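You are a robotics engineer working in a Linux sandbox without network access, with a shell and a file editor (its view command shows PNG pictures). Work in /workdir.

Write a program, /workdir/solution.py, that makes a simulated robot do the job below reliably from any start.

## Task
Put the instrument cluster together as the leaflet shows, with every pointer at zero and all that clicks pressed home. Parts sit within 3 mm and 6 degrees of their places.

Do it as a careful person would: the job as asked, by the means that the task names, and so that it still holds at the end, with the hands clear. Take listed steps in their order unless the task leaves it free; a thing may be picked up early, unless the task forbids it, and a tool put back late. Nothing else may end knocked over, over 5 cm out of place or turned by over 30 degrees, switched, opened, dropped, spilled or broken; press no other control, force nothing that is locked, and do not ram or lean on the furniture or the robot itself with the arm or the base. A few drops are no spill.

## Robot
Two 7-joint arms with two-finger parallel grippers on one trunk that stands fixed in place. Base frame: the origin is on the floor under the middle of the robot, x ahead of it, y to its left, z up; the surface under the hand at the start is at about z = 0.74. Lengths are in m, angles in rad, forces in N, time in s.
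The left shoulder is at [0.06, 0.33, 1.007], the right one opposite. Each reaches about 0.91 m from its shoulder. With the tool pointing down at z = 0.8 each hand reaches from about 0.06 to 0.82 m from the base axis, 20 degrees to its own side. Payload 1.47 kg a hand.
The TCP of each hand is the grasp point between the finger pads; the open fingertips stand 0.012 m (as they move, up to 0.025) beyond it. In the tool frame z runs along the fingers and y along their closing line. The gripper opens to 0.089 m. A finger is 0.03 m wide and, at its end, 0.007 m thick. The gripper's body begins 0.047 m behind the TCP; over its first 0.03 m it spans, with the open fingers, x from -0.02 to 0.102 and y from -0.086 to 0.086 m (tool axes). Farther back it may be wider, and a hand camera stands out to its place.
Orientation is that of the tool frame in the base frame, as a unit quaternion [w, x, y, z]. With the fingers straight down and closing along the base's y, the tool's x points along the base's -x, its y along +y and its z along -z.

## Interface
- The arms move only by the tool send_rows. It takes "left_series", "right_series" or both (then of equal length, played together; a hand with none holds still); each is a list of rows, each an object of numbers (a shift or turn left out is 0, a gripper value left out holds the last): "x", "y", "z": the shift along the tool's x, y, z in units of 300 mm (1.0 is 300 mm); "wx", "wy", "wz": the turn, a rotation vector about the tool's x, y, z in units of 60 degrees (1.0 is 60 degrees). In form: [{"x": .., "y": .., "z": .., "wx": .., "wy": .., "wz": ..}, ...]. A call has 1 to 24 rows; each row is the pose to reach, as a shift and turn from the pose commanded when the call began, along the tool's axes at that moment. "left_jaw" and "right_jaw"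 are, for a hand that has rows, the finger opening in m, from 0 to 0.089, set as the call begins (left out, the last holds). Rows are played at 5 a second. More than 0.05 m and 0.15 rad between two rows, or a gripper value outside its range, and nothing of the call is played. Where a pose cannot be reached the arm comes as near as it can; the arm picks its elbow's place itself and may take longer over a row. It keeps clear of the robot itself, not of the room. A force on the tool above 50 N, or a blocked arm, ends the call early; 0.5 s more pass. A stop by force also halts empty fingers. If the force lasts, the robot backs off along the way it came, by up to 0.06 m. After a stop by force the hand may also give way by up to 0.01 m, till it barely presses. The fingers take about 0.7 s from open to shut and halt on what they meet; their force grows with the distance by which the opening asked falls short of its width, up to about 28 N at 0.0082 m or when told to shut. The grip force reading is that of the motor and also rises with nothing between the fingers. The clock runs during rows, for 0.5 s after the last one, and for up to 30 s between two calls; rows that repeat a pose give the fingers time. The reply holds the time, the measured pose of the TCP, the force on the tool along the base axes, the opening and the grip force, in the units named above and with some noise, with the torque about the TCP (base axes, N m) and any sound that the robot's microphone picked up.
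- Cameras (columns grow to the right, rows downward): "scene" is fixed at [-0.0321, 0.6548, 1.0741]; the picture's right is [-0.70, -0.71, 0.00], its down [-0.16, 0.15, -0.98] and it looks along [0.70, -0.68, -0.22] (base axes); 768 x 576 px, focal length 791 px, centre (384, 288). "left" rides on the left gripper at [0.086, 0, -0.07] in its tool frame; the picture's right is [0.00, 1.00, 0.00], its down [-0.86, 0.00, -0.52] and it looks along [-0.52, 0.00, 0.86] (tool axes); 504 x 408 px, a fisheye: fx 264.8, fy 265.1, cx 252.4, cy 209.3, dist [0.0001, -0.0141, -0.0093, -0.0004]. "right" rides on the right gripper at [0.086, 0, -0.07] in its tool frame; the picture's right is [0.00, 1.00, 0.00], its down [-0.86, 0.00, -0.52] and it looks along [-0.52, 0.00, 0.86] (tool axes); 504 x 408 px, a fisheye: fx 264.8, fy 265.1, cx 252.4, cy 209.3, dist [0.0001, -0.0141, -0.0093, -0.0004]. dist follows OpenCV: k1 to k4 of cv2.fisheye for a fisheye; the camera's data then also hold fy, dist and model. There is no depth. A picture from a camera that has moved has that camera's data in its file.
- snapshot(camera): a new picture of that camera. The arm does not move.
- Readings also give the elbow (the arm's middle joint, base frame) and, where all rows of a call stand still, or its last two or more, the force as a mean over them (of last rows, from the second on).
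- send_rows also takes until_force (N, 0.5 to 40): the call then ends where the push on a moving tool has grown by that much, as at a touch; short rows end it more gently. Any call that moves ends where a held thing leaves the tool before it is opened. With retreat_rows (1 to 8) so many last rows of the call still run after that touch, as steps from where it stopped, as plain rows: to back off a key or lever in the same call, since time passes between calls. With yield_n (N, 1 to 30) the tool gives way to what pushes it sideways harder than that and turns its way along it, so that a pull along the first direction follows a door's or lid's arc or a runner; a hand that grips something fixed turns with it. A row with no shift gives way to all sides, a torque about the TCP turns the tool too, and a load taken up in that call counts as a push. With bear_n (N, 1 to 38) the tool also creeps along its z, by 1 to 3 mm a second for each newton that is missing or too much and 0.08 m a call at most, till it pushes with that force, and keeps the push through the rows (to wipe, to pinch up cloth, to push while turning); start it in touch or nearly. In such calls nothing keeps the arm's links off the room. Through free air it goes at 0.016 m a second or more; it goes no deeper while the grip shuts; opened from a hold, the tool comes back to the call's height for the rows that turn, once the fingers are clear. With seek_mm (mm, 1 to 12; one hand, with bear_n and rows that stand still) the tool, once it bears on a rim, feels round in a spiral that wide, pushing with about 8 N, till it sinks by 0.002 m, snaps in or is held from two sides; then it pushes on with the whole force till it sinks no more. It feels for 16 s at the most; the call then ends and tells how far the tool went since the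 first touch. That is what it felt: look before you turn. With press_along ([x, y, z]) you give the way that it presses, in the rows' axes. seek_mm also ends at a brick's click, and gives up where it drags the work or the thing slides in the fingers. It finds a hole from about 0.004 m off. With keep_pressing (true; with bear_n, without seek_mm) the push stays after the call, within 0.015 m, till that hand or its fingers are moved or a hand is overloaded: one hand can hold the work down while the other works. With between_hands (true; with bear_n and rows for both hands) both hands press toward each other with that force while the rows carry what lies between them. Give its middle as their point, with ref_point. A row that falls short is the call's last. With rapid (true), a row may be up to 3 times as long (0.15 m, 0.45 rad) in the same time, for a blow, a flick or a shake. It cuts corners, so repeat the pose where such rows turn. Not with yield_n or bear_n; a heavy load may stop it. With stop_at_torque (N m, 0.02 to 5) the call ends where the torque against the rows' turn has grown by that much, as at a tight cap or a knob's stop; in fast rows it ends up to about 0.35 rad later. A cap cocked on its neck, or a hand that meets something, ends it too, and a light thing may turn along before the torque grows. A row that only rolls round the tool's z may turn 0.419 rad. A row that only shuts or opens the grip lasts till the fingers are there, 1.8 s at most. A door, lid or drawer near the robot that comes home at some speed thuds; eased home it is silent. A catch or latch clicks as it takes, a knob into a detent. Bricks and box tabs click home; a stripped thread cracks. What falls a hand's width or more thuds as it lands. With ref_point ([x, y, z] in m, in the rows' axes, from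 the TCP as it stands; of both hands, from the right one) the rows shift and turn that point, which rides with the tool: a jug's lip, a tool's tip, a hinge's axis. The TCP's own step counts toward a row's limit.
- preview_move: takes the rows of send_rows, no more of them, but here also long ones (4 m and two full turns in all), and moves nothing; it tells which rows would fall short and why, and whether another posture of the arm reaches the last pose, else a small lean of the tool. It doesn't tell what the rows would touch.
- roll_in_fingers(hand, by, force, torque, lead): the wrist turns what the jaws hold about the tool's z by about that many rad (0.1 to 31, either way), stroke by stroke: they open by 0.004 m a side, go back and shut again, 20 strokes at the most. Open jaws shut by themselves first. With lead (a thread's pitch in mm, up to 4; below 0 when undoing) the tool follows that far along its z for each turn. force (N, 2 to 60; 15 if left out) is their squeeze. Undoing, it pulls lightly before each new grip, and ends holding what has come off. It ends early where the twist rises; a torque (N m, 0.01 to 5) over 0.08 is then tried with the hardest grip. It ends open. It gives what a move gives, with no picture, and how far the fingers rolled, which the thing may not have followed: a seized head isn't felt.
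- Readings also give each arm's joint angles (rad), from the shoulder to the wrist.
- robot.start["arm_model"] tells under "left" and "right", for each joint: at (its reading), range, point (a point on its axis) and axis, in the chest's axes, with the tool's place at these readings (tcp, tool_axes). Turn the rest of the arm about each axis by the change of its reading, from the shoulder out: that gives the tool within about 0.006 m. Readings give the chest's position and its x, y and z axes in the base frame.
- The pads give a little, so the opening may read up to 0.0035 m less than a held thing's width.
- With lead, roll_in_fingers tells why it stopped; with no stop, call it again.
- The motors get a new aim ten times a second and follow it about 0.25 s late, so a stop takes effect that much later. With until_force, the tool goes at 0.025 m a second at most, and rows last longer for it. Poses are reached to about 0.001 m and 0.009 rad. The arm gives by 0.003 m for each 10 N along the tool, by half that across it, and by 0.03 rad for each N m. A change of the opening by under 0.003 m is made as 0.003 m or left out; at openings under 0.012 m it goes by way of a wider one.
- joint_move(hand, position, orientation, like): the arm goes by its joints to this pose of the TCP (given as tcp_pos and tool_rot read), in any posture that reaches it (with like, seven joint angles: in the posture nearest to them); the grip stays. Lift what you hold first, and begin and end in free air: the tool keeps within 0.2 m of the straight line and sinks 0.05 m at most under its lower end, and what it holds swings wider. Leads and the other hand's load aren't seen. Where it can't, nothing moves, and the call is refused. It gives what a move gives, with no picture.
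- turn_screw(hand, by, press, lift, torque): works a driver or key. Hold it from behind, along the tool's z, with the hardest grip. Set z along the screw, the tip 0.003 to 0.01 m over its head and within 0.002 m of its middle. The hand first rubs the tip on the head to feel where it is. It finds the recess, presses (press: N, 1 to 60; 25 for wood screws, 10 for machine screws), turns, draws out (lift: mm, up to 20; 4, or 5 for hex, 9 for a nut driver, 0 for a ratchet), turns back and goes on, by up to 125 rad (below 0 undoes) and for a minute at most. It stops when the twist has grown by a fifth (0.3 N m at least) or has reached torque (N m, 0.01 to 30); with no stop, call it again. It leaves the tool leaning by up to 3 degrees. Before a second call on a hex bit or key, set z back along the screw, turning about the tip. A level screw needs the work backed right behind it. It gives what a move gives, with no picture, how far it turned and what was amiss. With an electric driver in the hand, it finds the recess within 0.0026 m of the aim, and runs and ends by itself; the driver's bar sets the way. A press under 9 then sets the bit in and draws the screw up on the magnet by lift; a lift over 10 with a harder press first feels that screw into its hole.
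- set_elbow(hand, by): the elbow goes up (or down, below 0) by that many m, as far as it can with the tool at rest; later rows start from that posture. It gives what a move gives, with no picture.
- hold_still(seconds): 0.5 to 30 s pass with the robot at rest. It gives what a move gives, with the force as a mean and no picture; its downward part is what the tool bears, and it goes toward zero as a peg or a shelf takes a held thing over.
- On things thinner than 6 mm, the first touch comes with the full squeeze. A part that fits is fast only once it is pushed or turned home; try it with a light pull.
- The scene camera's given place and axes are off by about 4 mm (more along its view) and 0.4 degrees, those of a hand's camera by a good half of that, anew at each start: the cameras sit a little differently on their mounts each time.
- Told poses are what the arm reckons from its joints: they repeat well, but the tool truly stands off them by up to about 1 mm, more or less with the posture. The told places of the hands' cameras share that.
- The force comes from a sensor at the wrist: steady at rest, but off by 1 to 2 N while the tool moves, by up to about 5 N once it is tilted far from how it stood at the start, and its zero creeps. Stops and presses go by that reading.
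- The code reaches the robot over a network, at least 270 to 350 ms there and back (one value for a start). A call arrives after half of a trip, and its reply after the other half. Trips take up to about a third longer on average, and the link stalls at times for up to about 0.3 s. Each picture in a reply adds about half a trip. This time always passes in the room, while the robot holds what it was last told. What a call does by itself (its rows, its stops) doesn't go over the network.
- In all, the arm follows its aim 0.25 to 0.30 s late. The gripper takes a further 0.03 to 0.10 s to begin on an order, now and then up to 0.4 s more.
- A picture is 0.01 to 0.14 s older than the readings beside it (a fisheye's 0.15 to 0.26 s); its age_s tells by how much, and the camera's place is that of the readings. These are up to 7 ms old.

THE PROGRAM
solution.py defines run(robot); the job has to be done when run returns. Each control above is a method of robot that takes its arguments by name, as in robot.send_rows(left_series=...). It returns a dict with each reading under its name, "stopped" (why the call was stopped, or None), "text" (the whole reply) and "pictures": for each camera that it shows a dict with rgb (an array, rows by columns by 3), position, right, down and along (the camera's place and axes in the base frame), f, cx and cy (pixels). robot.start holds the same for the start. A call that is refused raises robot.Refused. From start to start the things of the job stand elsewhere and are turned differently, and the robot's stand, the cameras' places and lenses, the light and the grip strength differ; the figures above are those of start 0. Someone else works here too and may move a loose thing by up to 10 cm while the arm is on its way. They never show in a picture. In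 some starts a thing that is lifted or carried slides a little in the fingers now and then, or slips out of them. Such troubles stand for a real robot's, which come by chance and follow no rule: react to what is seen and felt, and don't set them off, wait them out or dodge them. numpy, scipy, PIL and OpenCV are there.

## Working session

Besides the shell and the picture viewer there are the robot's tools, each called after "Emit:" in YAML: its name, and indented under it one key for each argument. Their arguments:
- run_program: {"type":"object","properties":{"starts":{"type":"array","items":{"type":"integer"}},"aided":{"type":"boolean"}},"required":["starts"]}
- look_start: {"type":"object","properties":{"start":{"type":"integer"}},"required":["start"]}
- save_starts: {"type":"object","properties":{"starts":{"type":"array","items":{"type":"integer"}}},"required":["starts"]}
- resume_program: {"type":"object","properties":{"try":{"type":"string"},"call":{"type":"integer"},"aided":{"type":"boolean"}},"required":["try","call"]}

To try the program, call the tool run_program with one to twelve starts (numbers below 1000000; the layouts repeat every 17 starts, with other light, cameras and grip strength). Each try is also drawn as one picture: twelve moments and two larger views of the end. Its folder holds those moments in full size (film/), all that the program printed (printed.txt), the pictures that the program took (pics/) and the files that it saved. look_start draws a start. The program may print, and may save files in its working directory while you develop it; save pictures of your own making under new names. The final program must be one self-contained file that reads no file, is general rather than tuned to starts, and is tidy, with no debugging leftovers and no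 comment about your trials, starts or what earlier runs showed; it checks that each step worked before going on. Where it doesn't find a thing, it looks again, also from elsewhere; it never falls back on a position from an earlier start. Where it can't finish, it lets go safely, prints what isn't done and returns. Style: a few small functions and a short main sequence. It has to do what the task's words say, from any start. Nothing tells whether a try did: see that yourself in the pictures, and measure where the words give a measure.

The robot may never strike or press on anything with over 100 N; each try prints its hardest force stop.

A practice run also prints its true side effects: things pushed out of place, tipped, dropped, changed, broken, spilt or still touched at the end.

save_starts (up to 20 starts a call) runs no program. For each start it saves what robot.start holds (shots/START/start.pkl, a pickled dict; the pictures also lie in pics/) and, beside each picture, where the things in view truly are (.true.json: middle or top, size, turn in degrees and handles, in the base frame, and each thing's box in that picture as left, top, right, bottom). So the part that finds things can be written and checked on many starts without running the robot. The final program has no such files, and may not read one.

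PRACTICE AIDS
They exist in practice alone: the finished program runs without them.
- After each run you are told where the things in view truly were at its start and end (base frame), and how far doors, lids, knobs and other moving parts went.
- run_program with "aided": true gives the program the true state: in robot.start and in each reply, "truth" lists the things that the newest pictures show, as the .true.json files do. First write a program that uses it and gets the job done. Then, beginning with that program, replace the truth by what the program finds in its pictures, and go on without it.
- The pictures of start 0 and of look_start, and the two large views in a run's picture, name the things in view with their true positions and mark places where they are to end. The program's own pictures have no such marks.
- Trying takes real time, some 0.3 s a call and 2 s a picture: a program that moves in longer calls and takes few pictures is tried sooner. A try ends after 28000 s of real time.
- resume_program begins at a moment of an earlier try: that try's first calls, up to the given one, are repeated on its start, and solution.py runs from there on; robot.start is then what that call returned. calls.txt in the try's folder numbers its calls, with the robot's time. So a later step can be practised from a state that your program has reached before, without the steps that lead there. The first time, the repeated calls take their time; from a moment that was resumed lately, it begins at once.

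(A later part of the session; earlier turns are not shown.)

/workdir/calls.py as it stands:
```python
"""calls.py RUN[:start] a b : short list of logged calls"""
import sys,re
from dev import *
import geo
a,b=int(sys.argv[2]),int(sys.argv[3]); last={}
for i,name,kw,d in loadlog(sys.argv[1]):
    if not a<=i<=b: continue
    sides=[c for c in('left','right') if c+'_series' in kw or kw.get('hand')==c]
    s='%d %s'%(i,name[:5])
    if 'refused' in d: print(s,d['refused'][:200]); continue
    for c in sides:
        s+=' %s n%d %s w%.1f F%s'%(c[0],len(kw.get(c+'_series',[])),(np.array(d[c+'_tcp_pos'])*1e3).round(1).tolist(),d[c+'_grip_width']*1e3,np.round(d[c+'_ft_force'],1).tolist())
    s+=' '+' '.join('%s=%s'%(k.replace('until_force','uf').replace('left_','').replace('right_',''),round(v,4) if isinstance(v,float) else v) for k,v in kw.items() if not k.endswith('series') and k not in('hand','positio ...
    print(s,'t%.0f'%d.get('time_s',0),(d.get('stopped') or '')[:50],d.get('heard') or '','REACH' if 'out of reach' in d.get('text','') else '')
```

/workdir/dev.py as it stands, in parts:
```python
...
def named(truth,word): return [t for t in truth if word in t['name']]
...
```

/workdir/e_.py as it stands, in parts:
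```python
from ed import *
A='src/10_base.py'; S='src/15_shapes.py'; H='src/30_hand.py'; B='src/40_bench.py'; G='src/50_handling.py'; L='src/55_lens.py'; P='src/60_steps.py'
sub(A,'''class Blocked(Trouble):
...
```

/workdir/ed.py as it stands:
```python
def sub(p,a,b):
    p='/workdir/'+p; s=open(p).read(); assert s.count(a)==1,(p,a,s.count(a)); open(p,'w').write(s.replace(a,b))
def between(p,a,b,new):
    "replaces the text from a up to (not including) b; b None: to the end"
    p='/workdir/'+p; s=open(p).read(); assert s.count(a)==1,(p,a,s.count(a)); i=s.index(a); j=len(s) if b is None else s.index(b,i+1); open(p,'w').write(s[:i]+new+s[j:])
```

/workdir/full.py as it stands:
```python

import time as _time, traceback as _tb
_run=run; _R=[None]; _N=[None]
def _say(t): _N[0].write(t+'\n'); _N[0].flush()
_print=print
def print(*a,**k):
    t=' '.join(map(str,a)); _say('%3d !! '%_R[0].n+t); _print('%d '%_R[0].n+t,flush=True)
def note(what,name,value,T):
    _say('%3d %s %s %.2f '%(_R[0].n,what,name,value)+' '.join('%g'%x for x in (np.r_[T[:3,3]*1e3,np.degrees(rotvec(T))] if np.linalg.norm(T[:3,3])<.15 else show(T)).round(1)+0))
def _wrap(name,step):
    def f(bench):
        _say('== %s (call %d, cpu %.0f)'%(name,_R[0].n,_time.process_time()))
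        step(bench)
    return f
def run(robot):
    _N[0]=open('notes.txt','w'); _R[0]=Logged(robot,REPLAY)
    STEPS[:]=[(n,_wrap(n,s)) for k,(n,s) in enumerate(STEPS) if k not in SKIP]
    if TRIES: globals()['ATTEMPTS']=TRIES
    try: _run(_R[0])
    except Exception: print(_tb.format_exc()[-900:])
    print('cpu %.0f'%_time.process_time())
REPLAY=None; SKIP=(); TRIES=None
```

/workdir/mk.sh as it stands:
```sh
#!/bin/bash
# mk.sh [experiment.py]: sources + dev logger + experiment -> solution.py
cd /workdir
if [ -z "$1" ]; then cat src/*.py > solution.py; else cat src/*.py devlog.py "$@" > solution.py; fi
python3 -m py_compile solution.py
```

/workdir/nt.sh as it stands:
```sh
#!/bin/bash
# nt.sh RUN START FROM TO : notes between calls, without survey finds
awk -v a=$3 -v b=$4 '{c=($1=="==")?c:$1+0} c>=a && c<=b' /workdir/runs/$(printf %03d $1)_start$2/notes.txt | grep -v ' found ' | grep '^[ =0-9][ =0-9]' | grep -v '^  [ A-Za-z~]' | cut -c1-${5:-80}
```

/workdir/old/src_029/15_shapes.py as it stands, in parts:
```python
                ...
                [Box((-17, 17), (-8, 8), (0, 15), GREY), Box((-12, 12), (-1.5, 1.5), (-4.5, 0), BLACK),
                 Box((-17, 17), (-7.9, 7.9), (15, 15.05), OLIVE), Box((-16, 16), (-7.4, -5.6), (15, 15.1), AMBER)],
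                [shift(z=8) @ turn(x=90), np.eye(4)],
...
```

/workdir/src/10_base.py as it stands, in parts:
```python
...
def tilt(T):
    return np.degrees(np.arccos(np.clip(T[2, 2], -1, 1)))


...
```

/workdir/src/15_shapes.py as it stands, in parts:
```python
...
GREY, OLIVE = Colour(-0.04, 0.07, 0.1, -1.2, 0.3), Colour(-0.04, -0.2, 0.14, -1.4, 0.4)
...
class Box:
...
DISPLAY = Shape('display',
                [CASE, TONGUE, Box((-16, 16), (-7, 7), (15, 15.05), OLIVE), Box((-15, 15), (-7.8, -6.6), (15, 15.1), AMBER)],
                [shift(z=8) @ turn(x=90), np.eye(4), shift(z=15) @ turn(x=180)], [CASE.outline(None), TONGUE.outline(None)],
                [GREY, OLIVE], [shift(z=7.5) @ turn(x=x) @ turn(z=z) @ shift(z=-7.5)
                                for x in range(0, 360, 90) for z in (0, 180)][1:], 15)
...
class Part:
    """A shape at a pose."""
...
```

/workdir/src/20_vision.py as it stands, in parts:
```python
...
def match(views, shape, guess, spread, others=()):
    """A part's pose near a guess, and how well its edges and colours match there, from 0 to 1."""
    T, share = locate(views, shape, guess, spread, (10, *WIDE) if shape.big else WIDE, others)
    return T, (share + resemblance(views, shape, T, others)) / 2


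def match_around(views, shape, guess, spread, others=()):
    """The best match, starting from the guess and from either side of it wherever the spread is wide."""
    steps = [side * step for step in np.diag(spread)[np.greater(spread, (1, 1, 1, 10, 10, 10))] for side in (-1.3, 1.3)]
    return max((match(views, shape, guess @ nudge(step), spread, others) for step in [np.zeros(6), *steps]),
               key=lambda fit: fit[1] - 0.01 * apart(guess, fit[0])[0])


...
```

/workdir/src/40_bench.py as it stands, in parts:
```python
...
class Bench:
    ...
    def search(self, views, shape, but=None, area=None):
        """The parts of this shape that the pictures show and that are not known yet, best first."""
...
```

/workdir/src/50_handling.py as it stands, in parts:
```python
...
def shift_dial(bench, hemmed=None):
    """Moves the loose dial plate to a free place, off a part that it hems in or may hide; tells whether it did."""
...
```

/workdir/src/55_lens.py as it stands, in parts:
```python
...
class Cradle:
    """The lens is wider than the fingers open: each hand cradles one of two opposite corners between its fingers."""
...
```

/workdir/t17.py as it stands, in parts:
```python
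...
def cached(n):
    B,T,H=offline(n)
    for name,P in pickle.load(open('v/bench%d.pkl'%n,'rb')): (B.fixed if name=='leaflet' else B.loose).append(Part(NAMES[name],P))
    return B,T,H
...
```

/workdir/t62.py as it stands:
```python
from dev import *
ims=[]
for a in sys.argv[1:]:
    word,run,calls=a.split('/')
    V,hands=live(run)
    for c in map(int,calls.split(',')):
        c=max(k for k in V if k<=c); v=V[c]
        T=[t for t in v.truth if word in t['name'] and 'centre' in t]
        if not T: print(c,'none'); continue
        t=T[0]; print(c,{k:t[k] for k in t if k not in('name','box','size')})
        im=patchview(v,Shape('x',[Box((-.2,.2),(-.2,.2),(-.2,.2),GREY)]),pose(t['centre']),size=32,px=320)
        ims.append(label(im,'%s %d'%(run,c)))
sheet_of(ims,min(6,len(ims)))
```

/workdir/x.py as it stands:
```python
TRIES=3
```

```bash
cat /tmp/bash_jobs.1000/c894487dd5da/stdout
```

```text
0 (71s) cir: 73 dia: 83 X50/99 X44/99 hoo: 64 len: 64 lam: 67 66 65 64 lon: 72 70 sho: 66 62 but: 82 dis: 65 X47/99 X45/99 X44/99
1 (72s) cir: 69 dia: 77 X48/99 hoo: 65 len: 61 lam: 67 66 66 64 lon: 66 63 sho: 63 55 but: 70 dis: 70 X47/99 X46/99 X44/99
2 (78s) cir: 73 dia: 83 X51/99 X49/99 hoo: 61 len: 66 lam: 68 66 63 62 lon: 73 70 sho: 68 61 but: 78 dis: 66 X48/99 X47/99 X46/99 X44/99 X44/99
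3 (79s) cir: 73 dia: 84 X50/99 hoo: 68 len: 61 lam: 67 65 63 61 lon: 71 70 sho: 67 65 but: 75 dis: 74 X45/99 X44/99
4 (77s) cir: 75 dia: 84 X47/99 X44/99 hoo: 66 len: 63 lam: 69 67 67 64 lon: 70 69 sho: 66 62 but: 78 dis: 63 X51/99 X48/99 X47/99 X47/99
5 (78s) cir: 73 dia: 81 X52/99 hoo: 67 len: 62 lam: 68 64 63 63 lon: 69 67 sho: 65 61 but: 78 dis: 71 X45/99
6 (73s) cir: 69 dia: 78 X50/99 hoo: 53 len: 59 lam: 65 64 61 56 lon: 65 65 sho: 63 61 but: 76 dis: 71 X49/99 X47/59 X44/99
7 (75s) cir: 72 dia: 82 hoo: 68 len: 61 lam: 68 67 63 60 lon: 72 72 sho: 66 65 but: 79 dis: X59/6 X51/99 X49/99 X47/99 MISS
8 (84s) cir: 70 dia: 81 hoo: 65 len: 67 lam: 68 66 66 60 lon: 71 71 sho: 67 66 but: 78 dis: 68 X50/99 X44/99 X44/99
9 (83s) cir: 70 dia: 81 X50/99 X48/99 hoo: 71 len: 66 lam: 63 62 62 60 lon: 71 69 sho: 65 60 but: 79 dis: 67 X50/99 X48/99 X48/99 X46/99
10 (79s) cir: 72 dia: 84 X48/99 X47/99 hoo: 61 len: 57 lam: 63 63 62 60 lon: 71 70 sho: 65 59 but: 79 dis: 51 X50/99 X47/99 X46/99 X45/99 X44/99
11 (78s) cir: 73 dia: 79 X49/99 hoo: 71 len: 55 lam: 66 63 63 57 lon: 68 66 sho: 62 58 but: 76 dis: 59 X46/99 X45/99 X45/99 X44/99
12 (82s) cir: 73 dia: 80 X47/99 hoo: 66 len: 60 lam: 66 66 66 64 lon: 71 69 sho: 64 63 but: 77 dis: 71 X45/99 X44/99
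13 (88s) cir: 74 dia: 80 X50/99 X44/99 hoo: 71 len: 63 lam: 66 65 64 63 lon: 69 68 sho: 65 62 but: 82 dis: 66 X46/99 X45/99 X44/99
14 (101s) cir: 76 dia: 85 X46/99 X46/99 X45/99 hoo: 71 len: 66 lam: 64 63 60 MISS lon: 72 69 sho: 67 64 but: 82 dis: 69 X48/99 X44/99 X44/99
15 (99s) cir: 69 dia: 81 X50/99 X46/99 hoo: 67 len: 52 lam: 69 66 63 60 lon: 69 68 sho: 65 58 but: 69 dis: 66 X48/99
16 (99s) cir: 68 dia: 84 X52/99 X49/99 hoo: 71 len: 67 lam: 66 66 65 64 lon: 73 71 sho: 67 66 but: 79 dis: 71 X48/34 X47/60 X47/99 X44/99
```

```bash
cd /workdir; python3 - <<'E'
from ed import *
sub('src/15_shapes.py',"Box((-16, 16), (-7, 7), (15, 15.05), OLIVE)","Box((-17, 17), (-7.9, 7.9), (15, 15.05), OLIVE)")
E
cat > t67.py <<'E'
from t17 import *
for n in eval(sys.argv[1]):
    B,T,H=cached(n); B.loose=[p for p in B.loose if p.shape is not DISPLAY]; got=[]; dev.note=lambda w,name,m,P: got.append((m,P)); B.search(B.views,DISPLAY)
    t=named(T,'display')[0]; print(n,t['centre'],t['tilt'],[(round(m,2),int(np.linalg.norm(Part(DISPLAY,P).middle-t['centre'])*1e3),int(tilt(P))) for m,P in got])
E
export OMP_NUM_THREADS=1; python3 t67.py '[10,11]' & python3 t67.py '[7,4]'; wait; grep 'found display' runs/028_start10/notes.txt
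```

```text
7 [0.465, 0.349, 0.754] 97 [(np.float64(0.6), 6, 89), (np.float64(0.51), 561, 90), (np.float64(0.5), 564, 90), (np.float64(0.47), 297, 89)]
4 [0.474, 0.391, 0.756] 90 [(np.float64(0.64), 1, 89), (np.float64(0.52), 704, 89), (np.float64(0.48), 672, 89), (np.float64(0.47), 619, 89), (np.float64(0.47), 303, 90)]
10 [0.605, 0.45, 0.76] 0 [(np.float64(0.63), 1, 0), (np.float64(0.5), 797, 89), (np.float64(0.48), 493, 90), (np.float64(0.46), 374, 89), (np.float64(0.46), 646, 180), (np.float64(0.44), 163, 0)]
11 [0.411, 0.424, 0.756] 90 [(np.float64(0.59), 1, 90), (np.float64(0.46), 600, 89), (np.float64(0.46), 723, 89), (np.float64(0.45), 632, 179), (np.float64(0.45), 659, 89)]
 50 found display 0.60 604.3 449.6 753.4 -89.4 3.2
 50 found display 0.49 342.7 -297.8 747.9 -118.5 89.7
 50 found display 0.48 472.1 -185.7 747.9 -85.6 84
 50 found display 0.48 484.6 -210 747.9 -86.4 94
 50 found display 0.44 681.9 377.8 755.9 -85 88.5
```

```bash
cd /workdir
./mk.sh full.py x.py
```

```text
(no output)
```

Emit:
run_program:
  starts: [48,45,37,41,52,42,34,43,27,29,21,32]
  aided: true

```text
start 48: the program ran to its end; ended at 1619 s after 889 calls; force stops 0; side effects: none; picture: runs/030_start48/film.png
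truly, at the start (base frame, m): cluster circuit board middle [0.753, -0.03, 0.786], turned -90.0 degrees; dial plate middle [0.753, 0.255, 0.763], turned -90.0 degrees; blue dial lamp middle [0.869, 0.188, 0.746], turned -82.0 degrees; blue dial lamp middle [0.513, 0.221, 0.754], turned -38.0 degrees; blue dial lamp middle [0.841, 0.054, 0.746], turned 172.0 degrees; blue dial lamp middle [0.708, 0.212, 0.754], turned -171.0 degrees; mileage display middle [0.629, 0.39, 0.756], turned 85.0 degrees; long orange pointer middle [0.594, 0.179, 0.759], turned -90.0 degrees; long orange pointer middle [0.594, 0.287, 0.759], turned -90.0 degrees; short orange pointer middle [0.6, 0.227, 0.759], turned -90.0 degrees; short orange pointer middle [0.6, 0.335, 0.759], turned -90.0 degrees; black cluster hood middle [0.613, -0.398, 0.759], turned 101.0 degrees; clear cluster lens middle [0.75, -0.374, 0.763], turned -84.0 degrees; red trip button middle [0.555, 0.329, 0.754], turned 96.0 degrees; wide blue kit board middle [0.665, 0.108, 0.75], turned -90.0 degrees; cluster housing middle [0.603, -0.03, 0.763], turned -90.0 degrees
truly, at the end (base frame, m): cluster circuit board middle [0.603, -0.029, 0.782], turned -90.0 degrees; dial plate middle [0.603, -0.029, 0.773], turned -90.0 degrees; mileage display middle [0.57, -0.029, 0.763], turned -90.0 degrees; long orange pointer middle [0.601, -0.068, 0.783], turned -90.0 degrees; long orange pointer middle [0.6, 0.027, 0.783], turned -89.0 degrees; short orange pointer middle [0.599, -0.131, 0.783], turned -90.0 degrees; short orange pointer middle [0.598, 0.079, 0.783], turned -90.0 degrees; black cluster hood middle [0.603, -0.03, 0.784], turned 90.0 degrees; clear cluster lens middle [0.603, -0.03, 0.792], turned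 -90.0 degrees; red trip button middle [0.567, -0.137, 0.807], turned 5.0 degrees; small blue kit board middle [0.67, -0.382, 0.753], turned -84.0 degrees
889 The cluster is put together.
889 cpu 340

start 45: the program ran to its end; ended at 1278 s after 713 calls; force stops 0; side effects: none; picture: runs/030_start45/film.png
truly, at the start (base frame, m): cluster circuit board middle [0.653, 0.02, 0.786], turned -90.0 degrees; dial plate middle [0.657, 0.387, 0.759], turned 105.0 degrees; blue dial lamp middle [0.515, 0.169, 0.754], turned -94.0 degrees; blue dial lamp middle [0.424, 0.325, 0.754], turned 1.0 degrees; blue dial lamp middle [0.748, 0.131, 0.746], turned 62.0 degrees; blue dial lamp middle [0.439, 0.371, 0.754], turned 40.0 degrees; mileage display middle [0.411, 0.424, 0.756], turned 141.0 degrees; long orange pointer middle [0.494, 0.229, 0.759], turned -90.0 degrees; long orange pointer middle [0.494, 0.337, 0.759], turned -90.0 degrees; short orange pointer middle [0.5, 0.277, 0.759], turned -90.0 degrees; short orange pointer middle [0.5, 0.385, 0.759], turned -90.0 degrees; black cluster hood middle [0.516, -0.286, 0.759], turned -90.0 degrees; clear cluster lens middle [0.664, -0.286, 0.763], turned -90.0 degrees; wide blue kit board middle [0.565, 0.158, 0.75], turned -90.0 degrees; cluster housing middle [0.503, 0.02, 0.763], turned -90.0 degrees
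truly, at the end (base frame, m): cluster circuit board middle [0.502, 0.019, 0.782], turned -90.0 degrees; dial plate middle [0.502, 0.019, 0.773], turned -90.0 degrees; mileage display middle [0.469, 0.019, 0.763], turned -90.0 degrees; long orange pointer middle [0.5, -0.02, 0.783], turned -89.0 degrees; short orange pointer middle [0.498, -0.083, 0.783], turned -91.0 degrees; black cluster hood middle [0.503, 0.02, 0.784], turned -90.0 degrees; clear cluster lens middle [0.503, 0.02, 0.792], turned -90.0 degrees; red trip button middle [0.466, -0.089, 0.807], turned 79.0 degrees; small blue kit board middle [0.584, -0.286, 0.753], turned -90.0 degrees; wide blue kit board middle [0.565, 0.158, 0.75], turned -90.0 degrees
713 The cluster is put together.
713 cpu 152

start 37: the program ran to its end; ended at 1403 s after 813 calls; force stops 0; side effects: none; picture: runs/030_start37/film.png
truly, at the start (base frame, m): cluster circuit board middle [0.603, 0.02, 0.786], turned -90.0 degrees; dial plate middle [0.603, 0.305, 0.763], turned -90.0 degrees; blue dial lamp middle [0.486, 0.197, 0.754], turned -3.0 degrees; blue dial lamp middle [0.706, 0.236, 0.746], turned -56.0 degrees; blue dial lamp middle [0.534, 0.293, 0.754], turned -40.0 degrees; blue dial lamp middle [0.53, 0.054, 0.754], turned 32.0 degrees; mileage display middle [0.416, 0.402, 0.756], turned -61.0 degrees; long orange pointer middle [0.444, 0.229, 0.759], turned -90.0 degrees; long orange pointer middle [0.444, 0.337, 0.759], turned -90.0 degrees; short orange pointer middle [0.45, 0.277, 0.759], turned -90.0 degrees; short orange pointer middle [0.45, 0.385, 0.759], turned -90.0 degrees; black cluster hood middle [0.447, -0.323, 0.759], turned -86.0 degrees; clear cluster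 lens middle [0.594, -0.313, 0.763], turned -86.0 degrees; red trip button middle [0.68, 0.147, 0.746], turned -93.0 degrees; cluster housing middle [0.453, 0.02, 0.763], turned -90.0 degrees; wide blue kit board middle [0.515, 0.158, 0.75], turned -90.0 degrees
truly, at the end (base frame, m): cluster circuit board middle [0.453, 0.02, 0.782], turned -90.0 degrees; dial plate middle [0.453, 0.02, 0.773], turned -90.0 degrees; mileage display middle [0.42, 0.02, 0.763], turned -91.0 degrees; long orange pointer middle [0.45, -0.019, 0.783], turned -90.0 degrees; short orange pointer middle [0.448, -0.082, 0.783], turned -91.0 degrees; black cluster hood middle [0.453, 0.02, 0.784], turned -90.0 degrees; clear cluster lens middle [0.453, 0.02, 0.792], turned -90.0 degrees; red trip button middle [0.417, -0.088, 0.807], turned 177.0 degrees; small blue kit board middle [0.514, -0.319, 0.753], turned -86.0 degrees; wide blue kit board middle [0.515, 0.158, 0.75], turned -90.0 degrees
813 The cluster is put together.
813 cpu 164

start 41: the program ran to its end; ended at 1232 s after 701 calls; force stops 0; side effects: none; picture: runs/030_start41/film.png
truly, at the start (base frame, m): cluster circuit board middle [0.603, -0.08, 0.786], turned -90.0 degrees; dial plate middle [0.685, 0.259, 0.759], turned 20.0 degrees; blue dial lamp middle [0.372, 0.037, 0.754], turned -124.0 degrees; blue dial lamp middle [0.648, 0.112, 0.754], turned -91.0 degrees; blue dial lamp middle [0.37, 0.085, 0.754], turned -8.0 degrees; blue dial lamp middle [0.413, 0.289, 0.754], turned 3.0 degrees; mileage display middle [0.465, 0.349, 0.754], turned -112.0 degrees; long orange pointer middle [0.444, 0.129, 0.759], turned -90.0 degrees; long orange pointer middle [0.444, 0.237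, 0.759], turned -90.0 degrees; short orange pointer middle [0.45, 0.177, 0.759], turned -90.0 degrees; short orange pointer middle [0.45, 0.285, 0.759], turned -90.0 degrees; black cluster hood middle [0.423, -0.519, 0.759], turned 88.0 degrees; clear cluster lens middle [0.593, -0.403, 0.763], turned -81.0 degrees; red trip button middle [0.494, 0.102, 0.754], turned 171.0 degrees; cluster housing middle [0.453, -0.08, 0.763], turned -90.0 degrees; wide blue kit board middle [0.515, 0.058, 0.75], turned -90.0 degrees
truly, at the end (base frame, m): cluster circuit board middle [0.452, -0.081, 0.782], turned -90.0 degrees; dial plate middle [0.452, -0.081, 0.773], turned -90.0 degrees; mileage display middle [0.419, -0.08, 0.763], turned -89.0 degrees; long orange pointer middle [0.449, -0.12, 0.783], turned -90.0 degrees; long orange pointer middle [0.45, -0.024, 0.783], turned -91.0 degrees; short orange pointer middle [0.448, 0.027, 0.783], turned -90.0 degrees; short orange pointer middle [0.447, -0.183, 0.783], turned -91.0 degrees; black cluster hood middle [0.453, -0.08, 0.784], turned 90.0 degrees; clear cluster lens middle [0.453, -0.08, 0.792], turned -90.0 degrees; red trip button middle [0.416, -0.188, 0.807], turned 81.0 degrees; small blue kit board middle [0.514, -0.416, 0.753], turned -81.0 degrees
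701 The cluster is put together.
701 cpu 143

start 52: the program ran to its end; ended at 1531 s after 864 calls; force stops 0; side effects: none; picture: runs/030_start52/film.png
truly, at the start (base frame, m): cluster circuit board middle [0.653, 0.02, 0.786], turned -90.0 degrees; dial plate middle [0.726, 0.319, 0.759], turned 1.0 degrees; blue dial lamp middle [0.553, 0.2, 0.754], turned 11.0 degrees; blue dial lamp middle [0.528, 0.296, 0.754], turned -91.0 degrees; blue dial lamp middle [0.446, 0.245, 0.754], turned -42.0 degrees; blue dial lamp middle [0.413, 0.266, 0.754], turned -146.0 degrees; mileage display middle [0.601, 0.41, 0.756], turned -105.0 degrees; long orange pointer middle [0.494, 0.229, 0.759], turned -90.0 degrees; long orange pointer middle [0.494, 0.337, 0.759], turned -90.0 degrees; short orange pointer middle [0.5, 0.277, 0.759], turned -90.0 degrees; short orange pointer middle [0.5, 0.385, 0.759], turned -90.0 degrees; black cluster hood middle [0.504, -0.302, 0.759], turned -97.0 degrees; clear cluster lens middle [0.651, -0.32, 0.763], turned -97.0 degrees; red trip button middle [0.404, 0.079, 0.746], turned 121.0 degrees; cluster housing middle [0.503, 0.02, 0.763], turned -90.0 degrees; wide blue kit board middle [0.565, 0.158, 0.75], turned -90.0 degrees
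truly, at the end (base frame, m): cluster circuit board middle [0.502, 0.019, 0.782], turned -90.0 degrees; dial plate middle [0.502, 0.019, 0.773], turned -90.0 degrees; mileage display middle [0.469, 0.019, 0.763], turned -90.0 degrees; long orange pointer middle [0.5, -0.02, 0.783], turned -90.0 degrees; long orange pointer middle [0.5, 0.076, 0.783], turned -90.0 degrees; short orange pointer middle [0.497, 0.127, 0.783], turned -90.0 degrees; short orange pointer middle [0.498, -0.083, 0.783], turned -89.0 degrees; black cluster hood middle [0.503, 0.02, 0.784], turned -90.0 degrees; clear cluster lens middle [0.503, 0.02, 0.792], turned -90.0 degrees; red trip button middle [0.466, -0.089, 0.807], turned 29.0 degrees; small blue kit board middle [0.572, -0.31, 0.753], turned -97.0 degrees; wide blue kit board middle [0.565, 0.158, 0.75], turned -90.0 degrees
476 lamp: the lamp did not go in
864 The cluster is put together.
864 cpu 178

start 42: the program ran to its end; ended at 814 s after 413 calls; force stops 0; side effects: none; picture: runs/030_start42/film.png
truly, at the start (base frame, m): cluster circuit board middle [0.603, -0.03, 0.786], turned -90.0 degrees; dial plate middle [0.626, 0.279, 0.759], turned 77.0 degrees; blue dial lamp middle [0.391, 0.218, 0.754], turned 70.0 degrees; blue dial lamp middle [0.378, 0.084, 0.754], turned 21.0 degrees; blue dial lamp middle [0.566, 0.116, 0.754], turned -78.0 degrees; blue dial lamp middle [0.481, 0.293, 0.755], turned 151.0 degrees; mileage display middle [0.37, 0.354, 0.756], turned 145.0 degrees; long orange pointer middle [0.444, 0.179, 0.759], turned -90.0 degrees; long orange pointer middle [0.444, 0.287, 0.759], turned -90.0 degrees; short orange pointer middle [0.45, 0.227, 0.759], turned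 -90.0 degrees; short orange pointer middle [0.45, 0.335, 0.759], turned -90.0 degrees; black cluster hood middle [0.385, -0.37, 0.759], turned 85.0 degrees; clear cluster lens middle [0.607, -0.379, 0.763], turned -95.0 degrees; red trip button middle [0.364, 0.265, 0.754], turned -31.0 degrees; wide blue kit board middle [0.515, 0.108, 0.75], turned -90.0 degrees; cluster housing middle [0.453, -0.03, 0.763], turned -90.0 degrees
truly, at the end (base frame, m): cluster circuit board middle [0.452, -0.031, 0.782], turned -90.0 degrees; dial plate middle [0.626, 0.279, 0.759], turned 77.0 degrees; blue dial lamp middle [0.479, -0.01, 0.763], turned -174.0 degrees; blue dial lamp middle [0.479, -0.052, 0.763], turned -27.0 degrees; blue dial lamp middle [0.423, 0.048, 0.763], turned -1.0 degrees; blue dial lamp middle [0.393, 0.496, 0.746], turned 124.0 degrees; mileage display middle [0.419, -0.031, 0.763], turned -90.0 degrees; long orange pointer middle [0.444, 0.179, 0.759], turned -90.0 degrees; long orange pointer middle [0.444, 0.287, 0.759], turned -90.0 degrees; short orange pointer middle [0.45, 0.227, 0.759], turned -90.0 degrees; short orange pointer middle [0.45, 0.335, 0.759], turned -90.0 degrees; black cluster hood middle [0.385, -0.37, 0.759], turned 85.0 degrees; clear cluster lens middle [0.607, -0.379, 0.763], turned -95.0 degrees; red trip button middle [0.364, 0.265, 0.754], turned -31.0 degrees; small blue kit board middle [0.527, -0.372, 0.753], turned -95.0 degrees
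329 lamp: the arm did not get through
333 the arm did not get through
369 lamp: the lamp is no longer there
409 lamp: the lamp is no longer there
413 Not done: lamp, dial plate, pointer, pointer, pointer, pointer, hood, lens, catches of the lens, button
413 cpu 195

start 34: the program ran to its end; ended at 1303 s after 747 calls; force stops 0; side effects: none; picture: runs/030_start34/film.png
truly, at the start (base frame, m): cluster circuit board middle [0.653, -0.08, 0.786], turned -90.0 degrees; dial plate middle [0.653, 0.205, 0.763], turned -90.0 degrees; blue dial lamp middle [0.532, 0.091, 0.754], turned -98.0 degrees; blue dial lamp middle [0.734, 0.271, 0.746], turned -10.0 degrees; mileage display middle [0.534, 0.339, 0.756], turned 18.0 degrees; long orange pointer middle [0.494, 0.129, 0.759], turned -90.0 degrees; long orange pointer middle [0.494, 0.237, 0.759], turned -90.0 degrees; short orange pointer middle [0.5, 0.177, 0.759], turned -90.0 degrees; short orange pointer middle [0.5, 0.285, 0.759], turned -90.0 degrees; black cluster hood middle [0.487, -0.408, 0.759], turned -96.0 degrees; clear cluster lens middle [0.634, -0.424, 0.763], turned -96.0 degrees; red trip button middle [0.42, -0.009, 0.754], turned -32.0 degrees; cluster housing middle [0.503, -0.08, 0.763], turned -90.0 degrees; wide blue kit board middle [0.565, 0.058, 0.75], turned -90.0 degrees; small blue kit board middle [0.554, -0.415, 0.753], turned -96.0 degrees
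truly, at the end (base frame, m): cluster circuit board middle [0.502, -0.079, 0.782], turned -90.0 degrees; dial plate middle [0.502, -0.079, 0.773], turned -90.0 degrees; mileage display middle [0.469, -0.079, 0.763], turned -90.0 degrees; long orange pointer middle [0.499, -0.118, 0.783], turned -90.0 degrees; long orange pointer middle [0.499, -0.022, 0.783], turned -90.0 degrees; short orange pointer middle [0.497, 0.029, 0.783], turned -89.0 degrees; short orange pointer middle [0.497, -0.181, 0.783], turned -90.0 degrees; black cluster hood middle [0.502, -0.079, 0.784], turned -90.0 degrees; clear cluster lens middle [0.502, -0.079, 0.792], turned -90.0 degrees; red trip button middle [0.466, -0.187, 0.807], turned -176.0 degrees; small blue kit board middle [0.554, -0.415, 0.753], turned -96.0 degrees
747 The cluster is put together.
747 cpu 159

start 43: the program ran to its end; ended at 1364 s after 768 calls; force stops 0; side effects: none; picture: runs/030_start43/film.png
truly, at the start (base frame, m): cluster circuit board middle [0.653, -0.08, 0.786], turned -90.0 degrees; dial plate middle [0.653, 0.205, 0.763], turned -90.0 degrees; blue dial lamp middle [0.734, 0.101, 0.746], turned -128.0 degrees; blue dial lamp middle [0.43, 0.086, 0.754], turned -29.0 degrees; blue dial lamp middle [0.747, 0.042, 0.746], turned -18.0 degrees; blue dial lamp middle [0.734, 0.131, 0.746], turned -4.0 degrees; mileage display middle [0.448, 0.354, 0.748], turned 173.0 degrees; long orange pointer middle [0.494, 0.129, 0.759], turned -90.0 degrees; long orange pointer middle [0.494, 0.237, 0.759], turned -90.0 degrees; short orange pointer middle [0.5, 0.177, 0.759], turned -90.0 degrees; short orange pointer middle [0.5, 0.285, 0.759], turned -90.0 degrees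; black cluster hood middle [0.479, -0.436, 0.759], turned 99.0 degrees; clear cluster lens middle [0.655, -0.405, 0.763], turned -94.0 degrees; red trip button middle [0.427, -0.004, 0.754], turned -1.0 degrees; cluster housing middle [0.503, -0.08, 0.763], turned -90.0 degrees; wide blue kit board middle [0.565, 0.058, 0.75], turned -90.0 degrees
truly, at the end (base frame, m): cluster circuit board middle [0.503, -0.081, 0.782], turned -90.0 degrees; dial plate middle [0.503, -0.081, 0.773], turned -90.0 degrees; mileage display middle [0.47, -0.081, 0.763], turned -90.0 degrees; long orange pointer middle [0.5, -0.12, 0.783], turned -88.0 degrees; long orange pointer middle [0.5, -0.024, 0.783], turned -89.0 degrees; short orange pointer middle [0.499, -0.183, 0.783], turned -90.0 degrees; short orange pointer middle [0.498, 0.027, 0.783], turned -90.0 degrees; black cluster hood middle [0.503, -0.08, 0.784], turned 90.0 degrees; clear cluster lens middle [0.503, -0.08, 0.792], turned -90.0 degrees; red trip button middle [0.467, -0.189, 0.807], turned -92.0 degrees; small blue kit board middle [0.575, -0.4, 0.753], turned -94.0 degrees
768 The cluster is put together.
768 cpu 164

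start 27: the program ran to its end; ended at 1299 s after 712 calls; force stops 0; side effects: none; picture: runs/030_start27/film.png
truly, at the start (base frame, m): cluster circuit board middle [0.703, 0.07, 0.786], turned -90.0 degrees; dial plate middle [0.765, 0.42, 0.759], turned -173.0 degrees; blue dial lamp middle [0.795, 0.326, 0.746], turned 28.0 degrees; blue dial lamp middle [0.792, 0.243, 0.746], turned -12.0 degrees; blue dial lamp middle [0.794, 0.187, 0.746], turned 93.0 degrees; blue dial lamp middle [0.634, 0.28, 0.754], turned -75.0 degrees; mileage display middle [0.605, 0.45, 0.76], turned -90.0 degrees; long orange pointer middle [0.544, 0.279, 0.759], turned -90.0 degrees; long orange pointer middle [0.544, 0.387, 0.759], turned -90.0 degrees; short orange pointer middle [0.55, 0.327, 0.759], turned -90.0 degrees; short orange pointer middle [0.55, 0.435, 0.759], turned -90.0 degrees; black cluster hood middle [0.528, -0.28, 0.759], turned 107.0 degrees; clear cluster lens middle [0.71, -0.246, 0.763], turned -86.0 degrees; red trip button middle [0.451, 0.365, 0.746], turned 125.0 degrees; wide blue kit board middle [0.615, 0.208, 0.75], turned -90.0 degrees; cluster housing middle [0.553, 0.07, 0.763], turned -90.0 degrees
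truly, at the end (base frame, m): cluster circuit board middle [0.553, 0.069, 0.782], turned -90.0 degrees; dial plate middle [0.553, 0.071, 0.773], turned -90.0 degrees; mileage display middle [0.52, 0.069, 0.763], turned -90.0 degrees; long orange pointer middle [0.551, 0.03, 0.783], turned -90.0 degrees; long orange pointer middle [0.551, 0.126, 0.783], turned -90.0 degrees; short orange pointer middle [0.554, 0.164, 0.786], turned -152.0 degrees; short orange pointer middle [0.55, 0.183, 0.781], turned -139.0 degrees; black cluster hood middle [0.528, -0.28, 0.759], turned 107.0 degrees; clear cluster lens middle [0.71, -0.246, 0.763], turned -86.0 degrees; red trip button middle [0.451, 0.365, 0.746], turned 125.0 degrees; small blue kit board middle [0.63, -0.252, 0.753], turned -86.0 degrees; wide blue kit board middle [0.615, 0.208, 0.75], turned -90.0 degrees
510 pointer: the pointer is not on its spindle
568 pointer: the pointer is not on its spindle
708 pointer: the short pointer cannot be reached
712 Not done: pointer, pointer, hood, lens, catches of the lens, button
712 cpu 244

start 29: the program ran to its end; ended at 1577 s after 896 calls; force stops 0; side effects: none; picture: runs/030_start29/film.png
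truly, at the start (base frame, m): cluster circuit board middle [0.603, 0.02, 0.786], turned -90.0 degrees; dial plate middle [0.603, 0.305, 0.763], turned -90.0 degrees; blue dial lamp middle [0.399, 0.229, 0.754], turned 170.0 degrees; blue dial lamp middle [0.493, 0.178, 0.754], turned 36.0 degrees; blue dial lamp middle [0.362, 0.182, 0.754], turned -9.0 degrees; blue dial lamp middle [0.365, 0.309, 0.754], turned -60.0 degrees; mileage display middle [0.586, 0.451, 0.749], turned 179.0 degrees; long orange pointer middle [0.444, 0.229, 0.759], turned -90.0 degrees; long orange pointer middle [0.444, 0.337, 0.759], turned -90.0 degrees; short orange pointer middle [0.45, 0.277, 0.759], turned -90.0 degrees; short orange pointer middle [0.45, 0.385, 0.759], turned -90.0 degrees; black cluster hood middle [0.403, -0.36, 0.759], turned -80.0 degrees; clear cluster lens middle [0.597, -0.296, 0.763], turned -92.0 degrees; red trip button middle [0.683, 0.354, 0.746], turned 142.0 degrees; cluster housing middle [0.453, 0.02, 0.763], turned -90.0 degrees; wide blue kit board middle [0.515, 0.158, 0.75], turned -90.0 degrees
truly, at the end (base frame, m): cluster circuit board middle [0.453, 0.019, 0.782], turned -90.0 degrees; dial plate middle [0.452, 0.02, 0.773], turned -90.0 degrees; mileage display middle [0.42, 0.019, 0.763], turned -89.0 degrees; long orange pointer middle [0.45, -0.02, 0.783], turned -88.0 degrees; long orange pointer middle [0.45, 0.076, 0.783], turned -89.0 degrees; short orange pointer middle [0.449, -0.083, 0.783], turned -91.0 degrees; short orange pointer middle [0.448, 0.127, 0.783], turned -89.0 degrees; black cluster hood middle [0.453, 0.02, 0.784], turned -90.0 degrees; clear cluster lens middle [0.453, 0.02, 0.792], turned -90.0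 degrees; red trip button middle [0.417, -0.089, 0.807], turned 52.0 degrees; small blue kit board middle [0.517, -0.293, 0.753], turned -92.0 degrees; wide blue kit board middle [0.515, 0.158, 0.75], turned -90.0 degrees
220 lamp: the lamp is no longer there
360 lamp: the lamp did not go in
896 The cluster is put together.
896 cpu 235

start 21: the program ran to its end; ended at 1323 s after 735 calls; force stops 0; side effects: none; picture: runs/030_start21/film.png
truly, at the start (base frame, m): cluster circuit board middle [0.703, 0.02, 0.786], turned -90.0 degrees; dial plate middle [0.703, 0.305, 0.763], turned -90.0 degrees; blue dial lamp middle [0.476, 0.053, 0.754], turned -39.0 degrees; blue dial lamp middle [0.478, 0.093, 0.754], turned -58.0 degrees; blue dial lamp middle [0.485, 0.311, 0.754], turned -98.0 degrees; blue dial lamp middle [0.798, 0.331, 0.746], turned -56.0 degrees; mileage display middle [0.474, 0.391, 0.756], turned 120.0 degrees; long orange pointer middle [0.544, 0.229, 0.759], turned -90.0 degrees; long orange pointer middle [0.544, 0.337, 0.759], turned -90.0 degrees; short orange pointer middle [0.55, 0.277, 0.759], turned -90.0 degrees; short orange pointer middle [0.55, 0.385, 0.759], turned -90.0 degrees; black cluster hood middle [0.543, -0.327, 0.759], turned -81.0 degrees; clear cluster lens middle [0.69, -0.305, 0.763], turned -81.0 degrees; red trip button middle [0.619, 0.177, 0.754], turned 83.0 degrees; wide blue kit board middle [0.615, 0.158, 0.75], turned -90.0 degrees; cluster housing middle [0.553, 0.02, 0.763], turned -90.0 degrees
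truly, at the end (base frame, m): cluster circuit board middle [0.552, 0.019, 0.782], turned -90.0 degrees; dial plate middle [0.552, 0.02, 0.773], turned -90.0 degrees; mileage display middle [0.519, 0.019, 0.763], turned -91.0 degrees; long orange pointer middle [0.549, -0.02, 0.783], turned -90.0 degrees; long orange pointer middle [0.549, 0.076, 0.783], turned -91.0 degrees; short orange pointer middle [0.547, -0.083, 0.783], turned -90.0 degrees; short orange pointer middle [0.547, 0.127, 0.783], turned -88.0 degrees; black cluster hood middle [0.552, 0.02, 0.784], turned -90.0 degrees; clear cluster lens middle [0.552, 0.02, 0.792], turned -90.0 degrees; red trip button middle [0.516, -0.089, 0.807], turned 33.0 degrees; small blue kit board middle [0.611, -0.317, 0.753], turned -81.0 degrees
735 The cluster is put together.
735 cpu 157

start 32: the program ran to its end; ended at 1426 s after 828 calls; force stops 0; side effects: none; picture: runs/030_start32/film.png
truly, at the start (base frame, m): cluster circuit board middle [0.653, 0.07, 0.786], turned -90.0 degrees; dial plate middle [0.729, 0.427, 0.759], turned 176.0 degrees; blue dial lamp middle [0.401, 0.365, 0.746], turned -70.0 degrees; blue dial lamp middle [0.431, 0.353, 0.754], turned 23.0 degrees; blue dial lamp middle [0.549, 0.237, 0.754], turned -17.0 degrees; blue dial lamp middle [0.588, 0.233, 0.754], turned 39.0 degrees; mileage display middle [0.424, 0.444, 0.756], turned 145.0 degrees; long orange pointer middle [0.494, 0.279, 0.759], turned -90.0 degrees; long orange pointer middle [0.494, 0.387, 0.759], turned -90.0 degrees; short orange pointer middle [0.5, 0.327, 0.759], turned -90.0 degrees; short orange pointer middle [0.5, 0.435, 0.759], turned -90.0 degrees; black cluster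 hood middle [0.494, -0.295, 0.759], turned -93.0 degrees; clear cluster lens middle [0.671, -0.251, 0.763], turned -88.0 degrees; red trip button middle [0.456, 0.24, 0.754], turned 8.0 degrees; cluster housing middle [0.503, 0.07, 0.763], turned -90.0 degrees; wide blue kit board middle [0.565, 0.208, 0.75], turned -90.0 degrees
truly, at the end (base frame, m): cluster circuit board middle [0.503, 0.07, 0.782], turned -90.0 degrees; dial plate middle [0.503, 0.07, 0.773], turned -90.0 degrees; mileage display middle [0.47, 0.07, 0.763], turned -91.0 degrees; long orange pointer middle [0.5, 0.031, 0.783], turned -90.0 degrees; long orange pointer middle [0.501, 0.127, 0.783], turned -90.0 degrees; short orange pointer middle [0.497, -0.032, 0.783], turned -89.0 degrees; short orange pointer middle [0.499, 0.178, 0.783], turned -90.0 degrees; black cluster hood middle [0.503, 0.07, 0.784], turned -90.0 degrees; clear cluster lens middle [0.503, 0.07, 0.792], turned -90.0 degrees; red trip button middle [0.466, -0.038, 0.807], turned -83.0 degrees; small blue kit board middle [0.591, -0.253, 0.753], turned -88.0 degrees; wide blue kit board middle [0.565, 0.208, 0.75], turned -90.0 degrees
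419 lamp: the lamp could not be stood up
828 The cluster is put together.
828 cpu 196
```

```bash
cd /workdir; ./nt.sh 30 42 290 413; python3 calls.py 30:42 322 335 | cut -c1-220; grep 'found lamp' runs/030_start42/notes.txt
```

```text
291 plan right 2.47 423 48.2 786.8 170.1 180
295 in hand lamp 0.36 -0.1 0 -0.1 0 0 0
295 remeasure circuit board 0.95 0 0.3 -0.3 0 0 0.1
298 touch lamp -0.20 423.4 51.1 789 170.1 179.8
301 over  1.40 0.2 0.1 1.4 -0.1 0.1 -0.1
303 pressed lamp 1.00 0 0.4 0 -0.2 0.1 -0.1
== lamp (call 305, cpu 135)
305 plan left 79.17 476.4 294.8 779.2 0.2 145
305 plan left 79.17 476.4 294.8 779.2 0.2 145
316 inspect lamp 0.77 477 296 754 49 90
316 plan left 77.72 477.7 293.1 779.5 -9.8 155
320 still lamp 0.70 -0.2 0 -0.6 0 -0.5 0
325 plan left 3.08 427.8 133.3 774.9 0 180
327 rows left 0.00 476.2 293.5 875.2 -10.5 155.4
329 !! lamp: the arm did not get through
332 rows left 0.00 453.1 160.2 875.4 -44.7 154.2
333 !! the arm did not get through
334 rows left 0.00 453.1 160.2 875.4 -44.7 154.2
== lamp (call 337, cpu 138)
363 plan left 2.98 348.7 89.7 891.8 -26.2 175.2
363 plan left 2.98 348.7 89.7 891.8 -26.2 175.2
369 inspect lamp 0.05 256 91.1 948.4 51.7 118.4
369 !! lamp: the lamp is no longer there
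== lamp (call 379, cpu 167)
405 plan left 2.98 428.5 132.6 798.8 0.1 179.7
405 plan left 2.98 428.5 132.6 798.8 0.1 179.7
409 inspect lamp 0.02 445.9 132.6 777.2 90.1 89.7
409 !! lamp: the lamp is no longer there
413 !! Not done: lamp, dial plate, pointer, pointer, pointer, pointer, hood, len
413 !! cpu 195
322 send_ l n3 [471.5, 294.2, 792.2] w21.3 F[-0.1, 0.0, 0.1] uf=4 t607   
323 send_ l n8 [476.5, 293.5, 779.8] w21.3 F[-0.2, 0.3, -0.1] uf=4 t610   
324 send_ l n2 [476.5, 293.3, 778.9] w14.3 F[-0.7, 0.3, 0.2] jaw=0.0 t611   
325 send_ l n3 [476.6, 293.6, 799.3] w14.3 F[-0.7, 0.2, -0.4]  t613   
326 send_ l n2 [476.2, 293.5, 875.2] w14.3 F[-0.2, 0.3, 0.2]  t615   
327 joint it found no way there; nothing moved
328 send_ l n24 [462.9, 220.7, 874.7] w14.3 F[0.1, 0.3, 0.1]  t621   
329 send_ l n24 [453.2, 159.8, 875.8] w14.3 F[-0.1, 0.1, -0.1]  t626   REACH
330 send_ l n2 [453.1, 160.2, 875.4] w14.3 F[-0.2, 0.2, -0.1]  t627   
331 send_ r n2 [393.8, -499.6, 945.3] w16.7 F[-0.8, 0.4, 0.3]  t628   
332 joint it found no way there; nothing moved
333 send_ l n11 [453.1, 160.2, 875.4] w14.3 F[-0.2, 0.1, -0.1]  t630   REACH
334 joint it found no way there; nothing moved
335 send_ l n24 [419.3, 345.8, 912.5] w14.3 F[-0.2, -0.3, -0.2]  t637   
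 48 found lamp 0.70 391 223.7 753.3 4.4 90
 48 found lamp 0.68 380.6 88.6 753.2 -35.2 90
 48 found lamp 0.68 564.6 111.6 753 159.2 90
 48 found lamp 0.59 479.4 298.5 753.3 33.7 90
```

```bash
cd /workdir; ./nt.sh 30 27 440 575
```

```text
442 top  1.60 558.8 118.4 812.2 -46.2 180
448 needle long pointer 0.47 -0.7 0.1 -0.1 0 0 -0.6
== pointer (call 448, cpu 142)
448 plan left 1.25 552.9 270.3 782.6 -44.5 180
454 inspect long pointer 0.86 552.6 270 763.1 135 0
454 plan left 1.25 552.6 270 782.2 -44.9 180
456 still long pointer 0.80 -1 0 -0.1 0 0 0
465 in hand long pointer 0.71 -0.9 0 -0.2 0 0 0
465 remeasure dial plate 0.76 0.9 0.5 0.1 0 0 -0.1
465 spindle  0.00 -0.1 0 4.5 0 0 0
468 touch long pointer -0.13 557 18 812 -45.6 179.9
471 over  1.00 -0.1 -0.2 1 0 -0.3 0
474 needle long pointer 0.57 -0.7 -0.4 -0.1 0 0 0.4
474 plan left 1.25 559.2 20.9 812.3 -45.4 180
478 top  1.10 559.2 20.9 812.3 -45.4 180
484 needle long pointer 0.52 -0.1 -0.2 -0.1 0 0 -0.1
== pointer (call 484, cpu 143)
484 plan left 1.25 553.3 431.9 782.8 -43.9 180
490 inspect short pointer 0.83 552.5 431.9 761.7 135 0
490 plan left 1.25 552.5 432 782 -45 180
492 still short pointer 0.88 -0.8 -0.2 0 0 0 0.1
501 in hand short pointer 0.61 -1 0 -0.3 0 0 0.2
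501 remeasure dial plate 0.87 -0.1 -0.8 -0.6 0 0 0.1
501 spindle  0.00 0 0.1 4.5 0 0 0
504 touch short pointer -0.49 548.5 171.5 810.8 -44.9 179.9
507 over  3.50 -0.4 -0.2 3.5 -0.1 0 0.2
510 !! pointer: the pointer is not on its spindle
== pointer (call 514, cpu 144)
542 plan left 1.25 553.1 323.9 782.6 -46.4 180
548 inspect short pointer 0.84 552.7 324 762.7 134.9 0
548 plan left 1.25 552.7 324.1 782.2 -44.1 180
550 still short pointer 0.80 -1.4 0.1 -0.1 0 0 0
559 in hand short pointer 0.60 -2.4 0 -0.2 0 0 0.4
559 remeasure dial plate 0.81 -0.1 0.3 0.4 0 0 0
559 spindle  0.00 0 0 4.5 0 0 0
562 touch short pointer -2.94 550.6 170.7 814.6 -44.9 179.7
565 over  2.40 -0.8 0 2.4 -0.3 0.1 0
568 !! pointer: the pointer is not on its spindle
== pointer (call 572, cpu 158)
```

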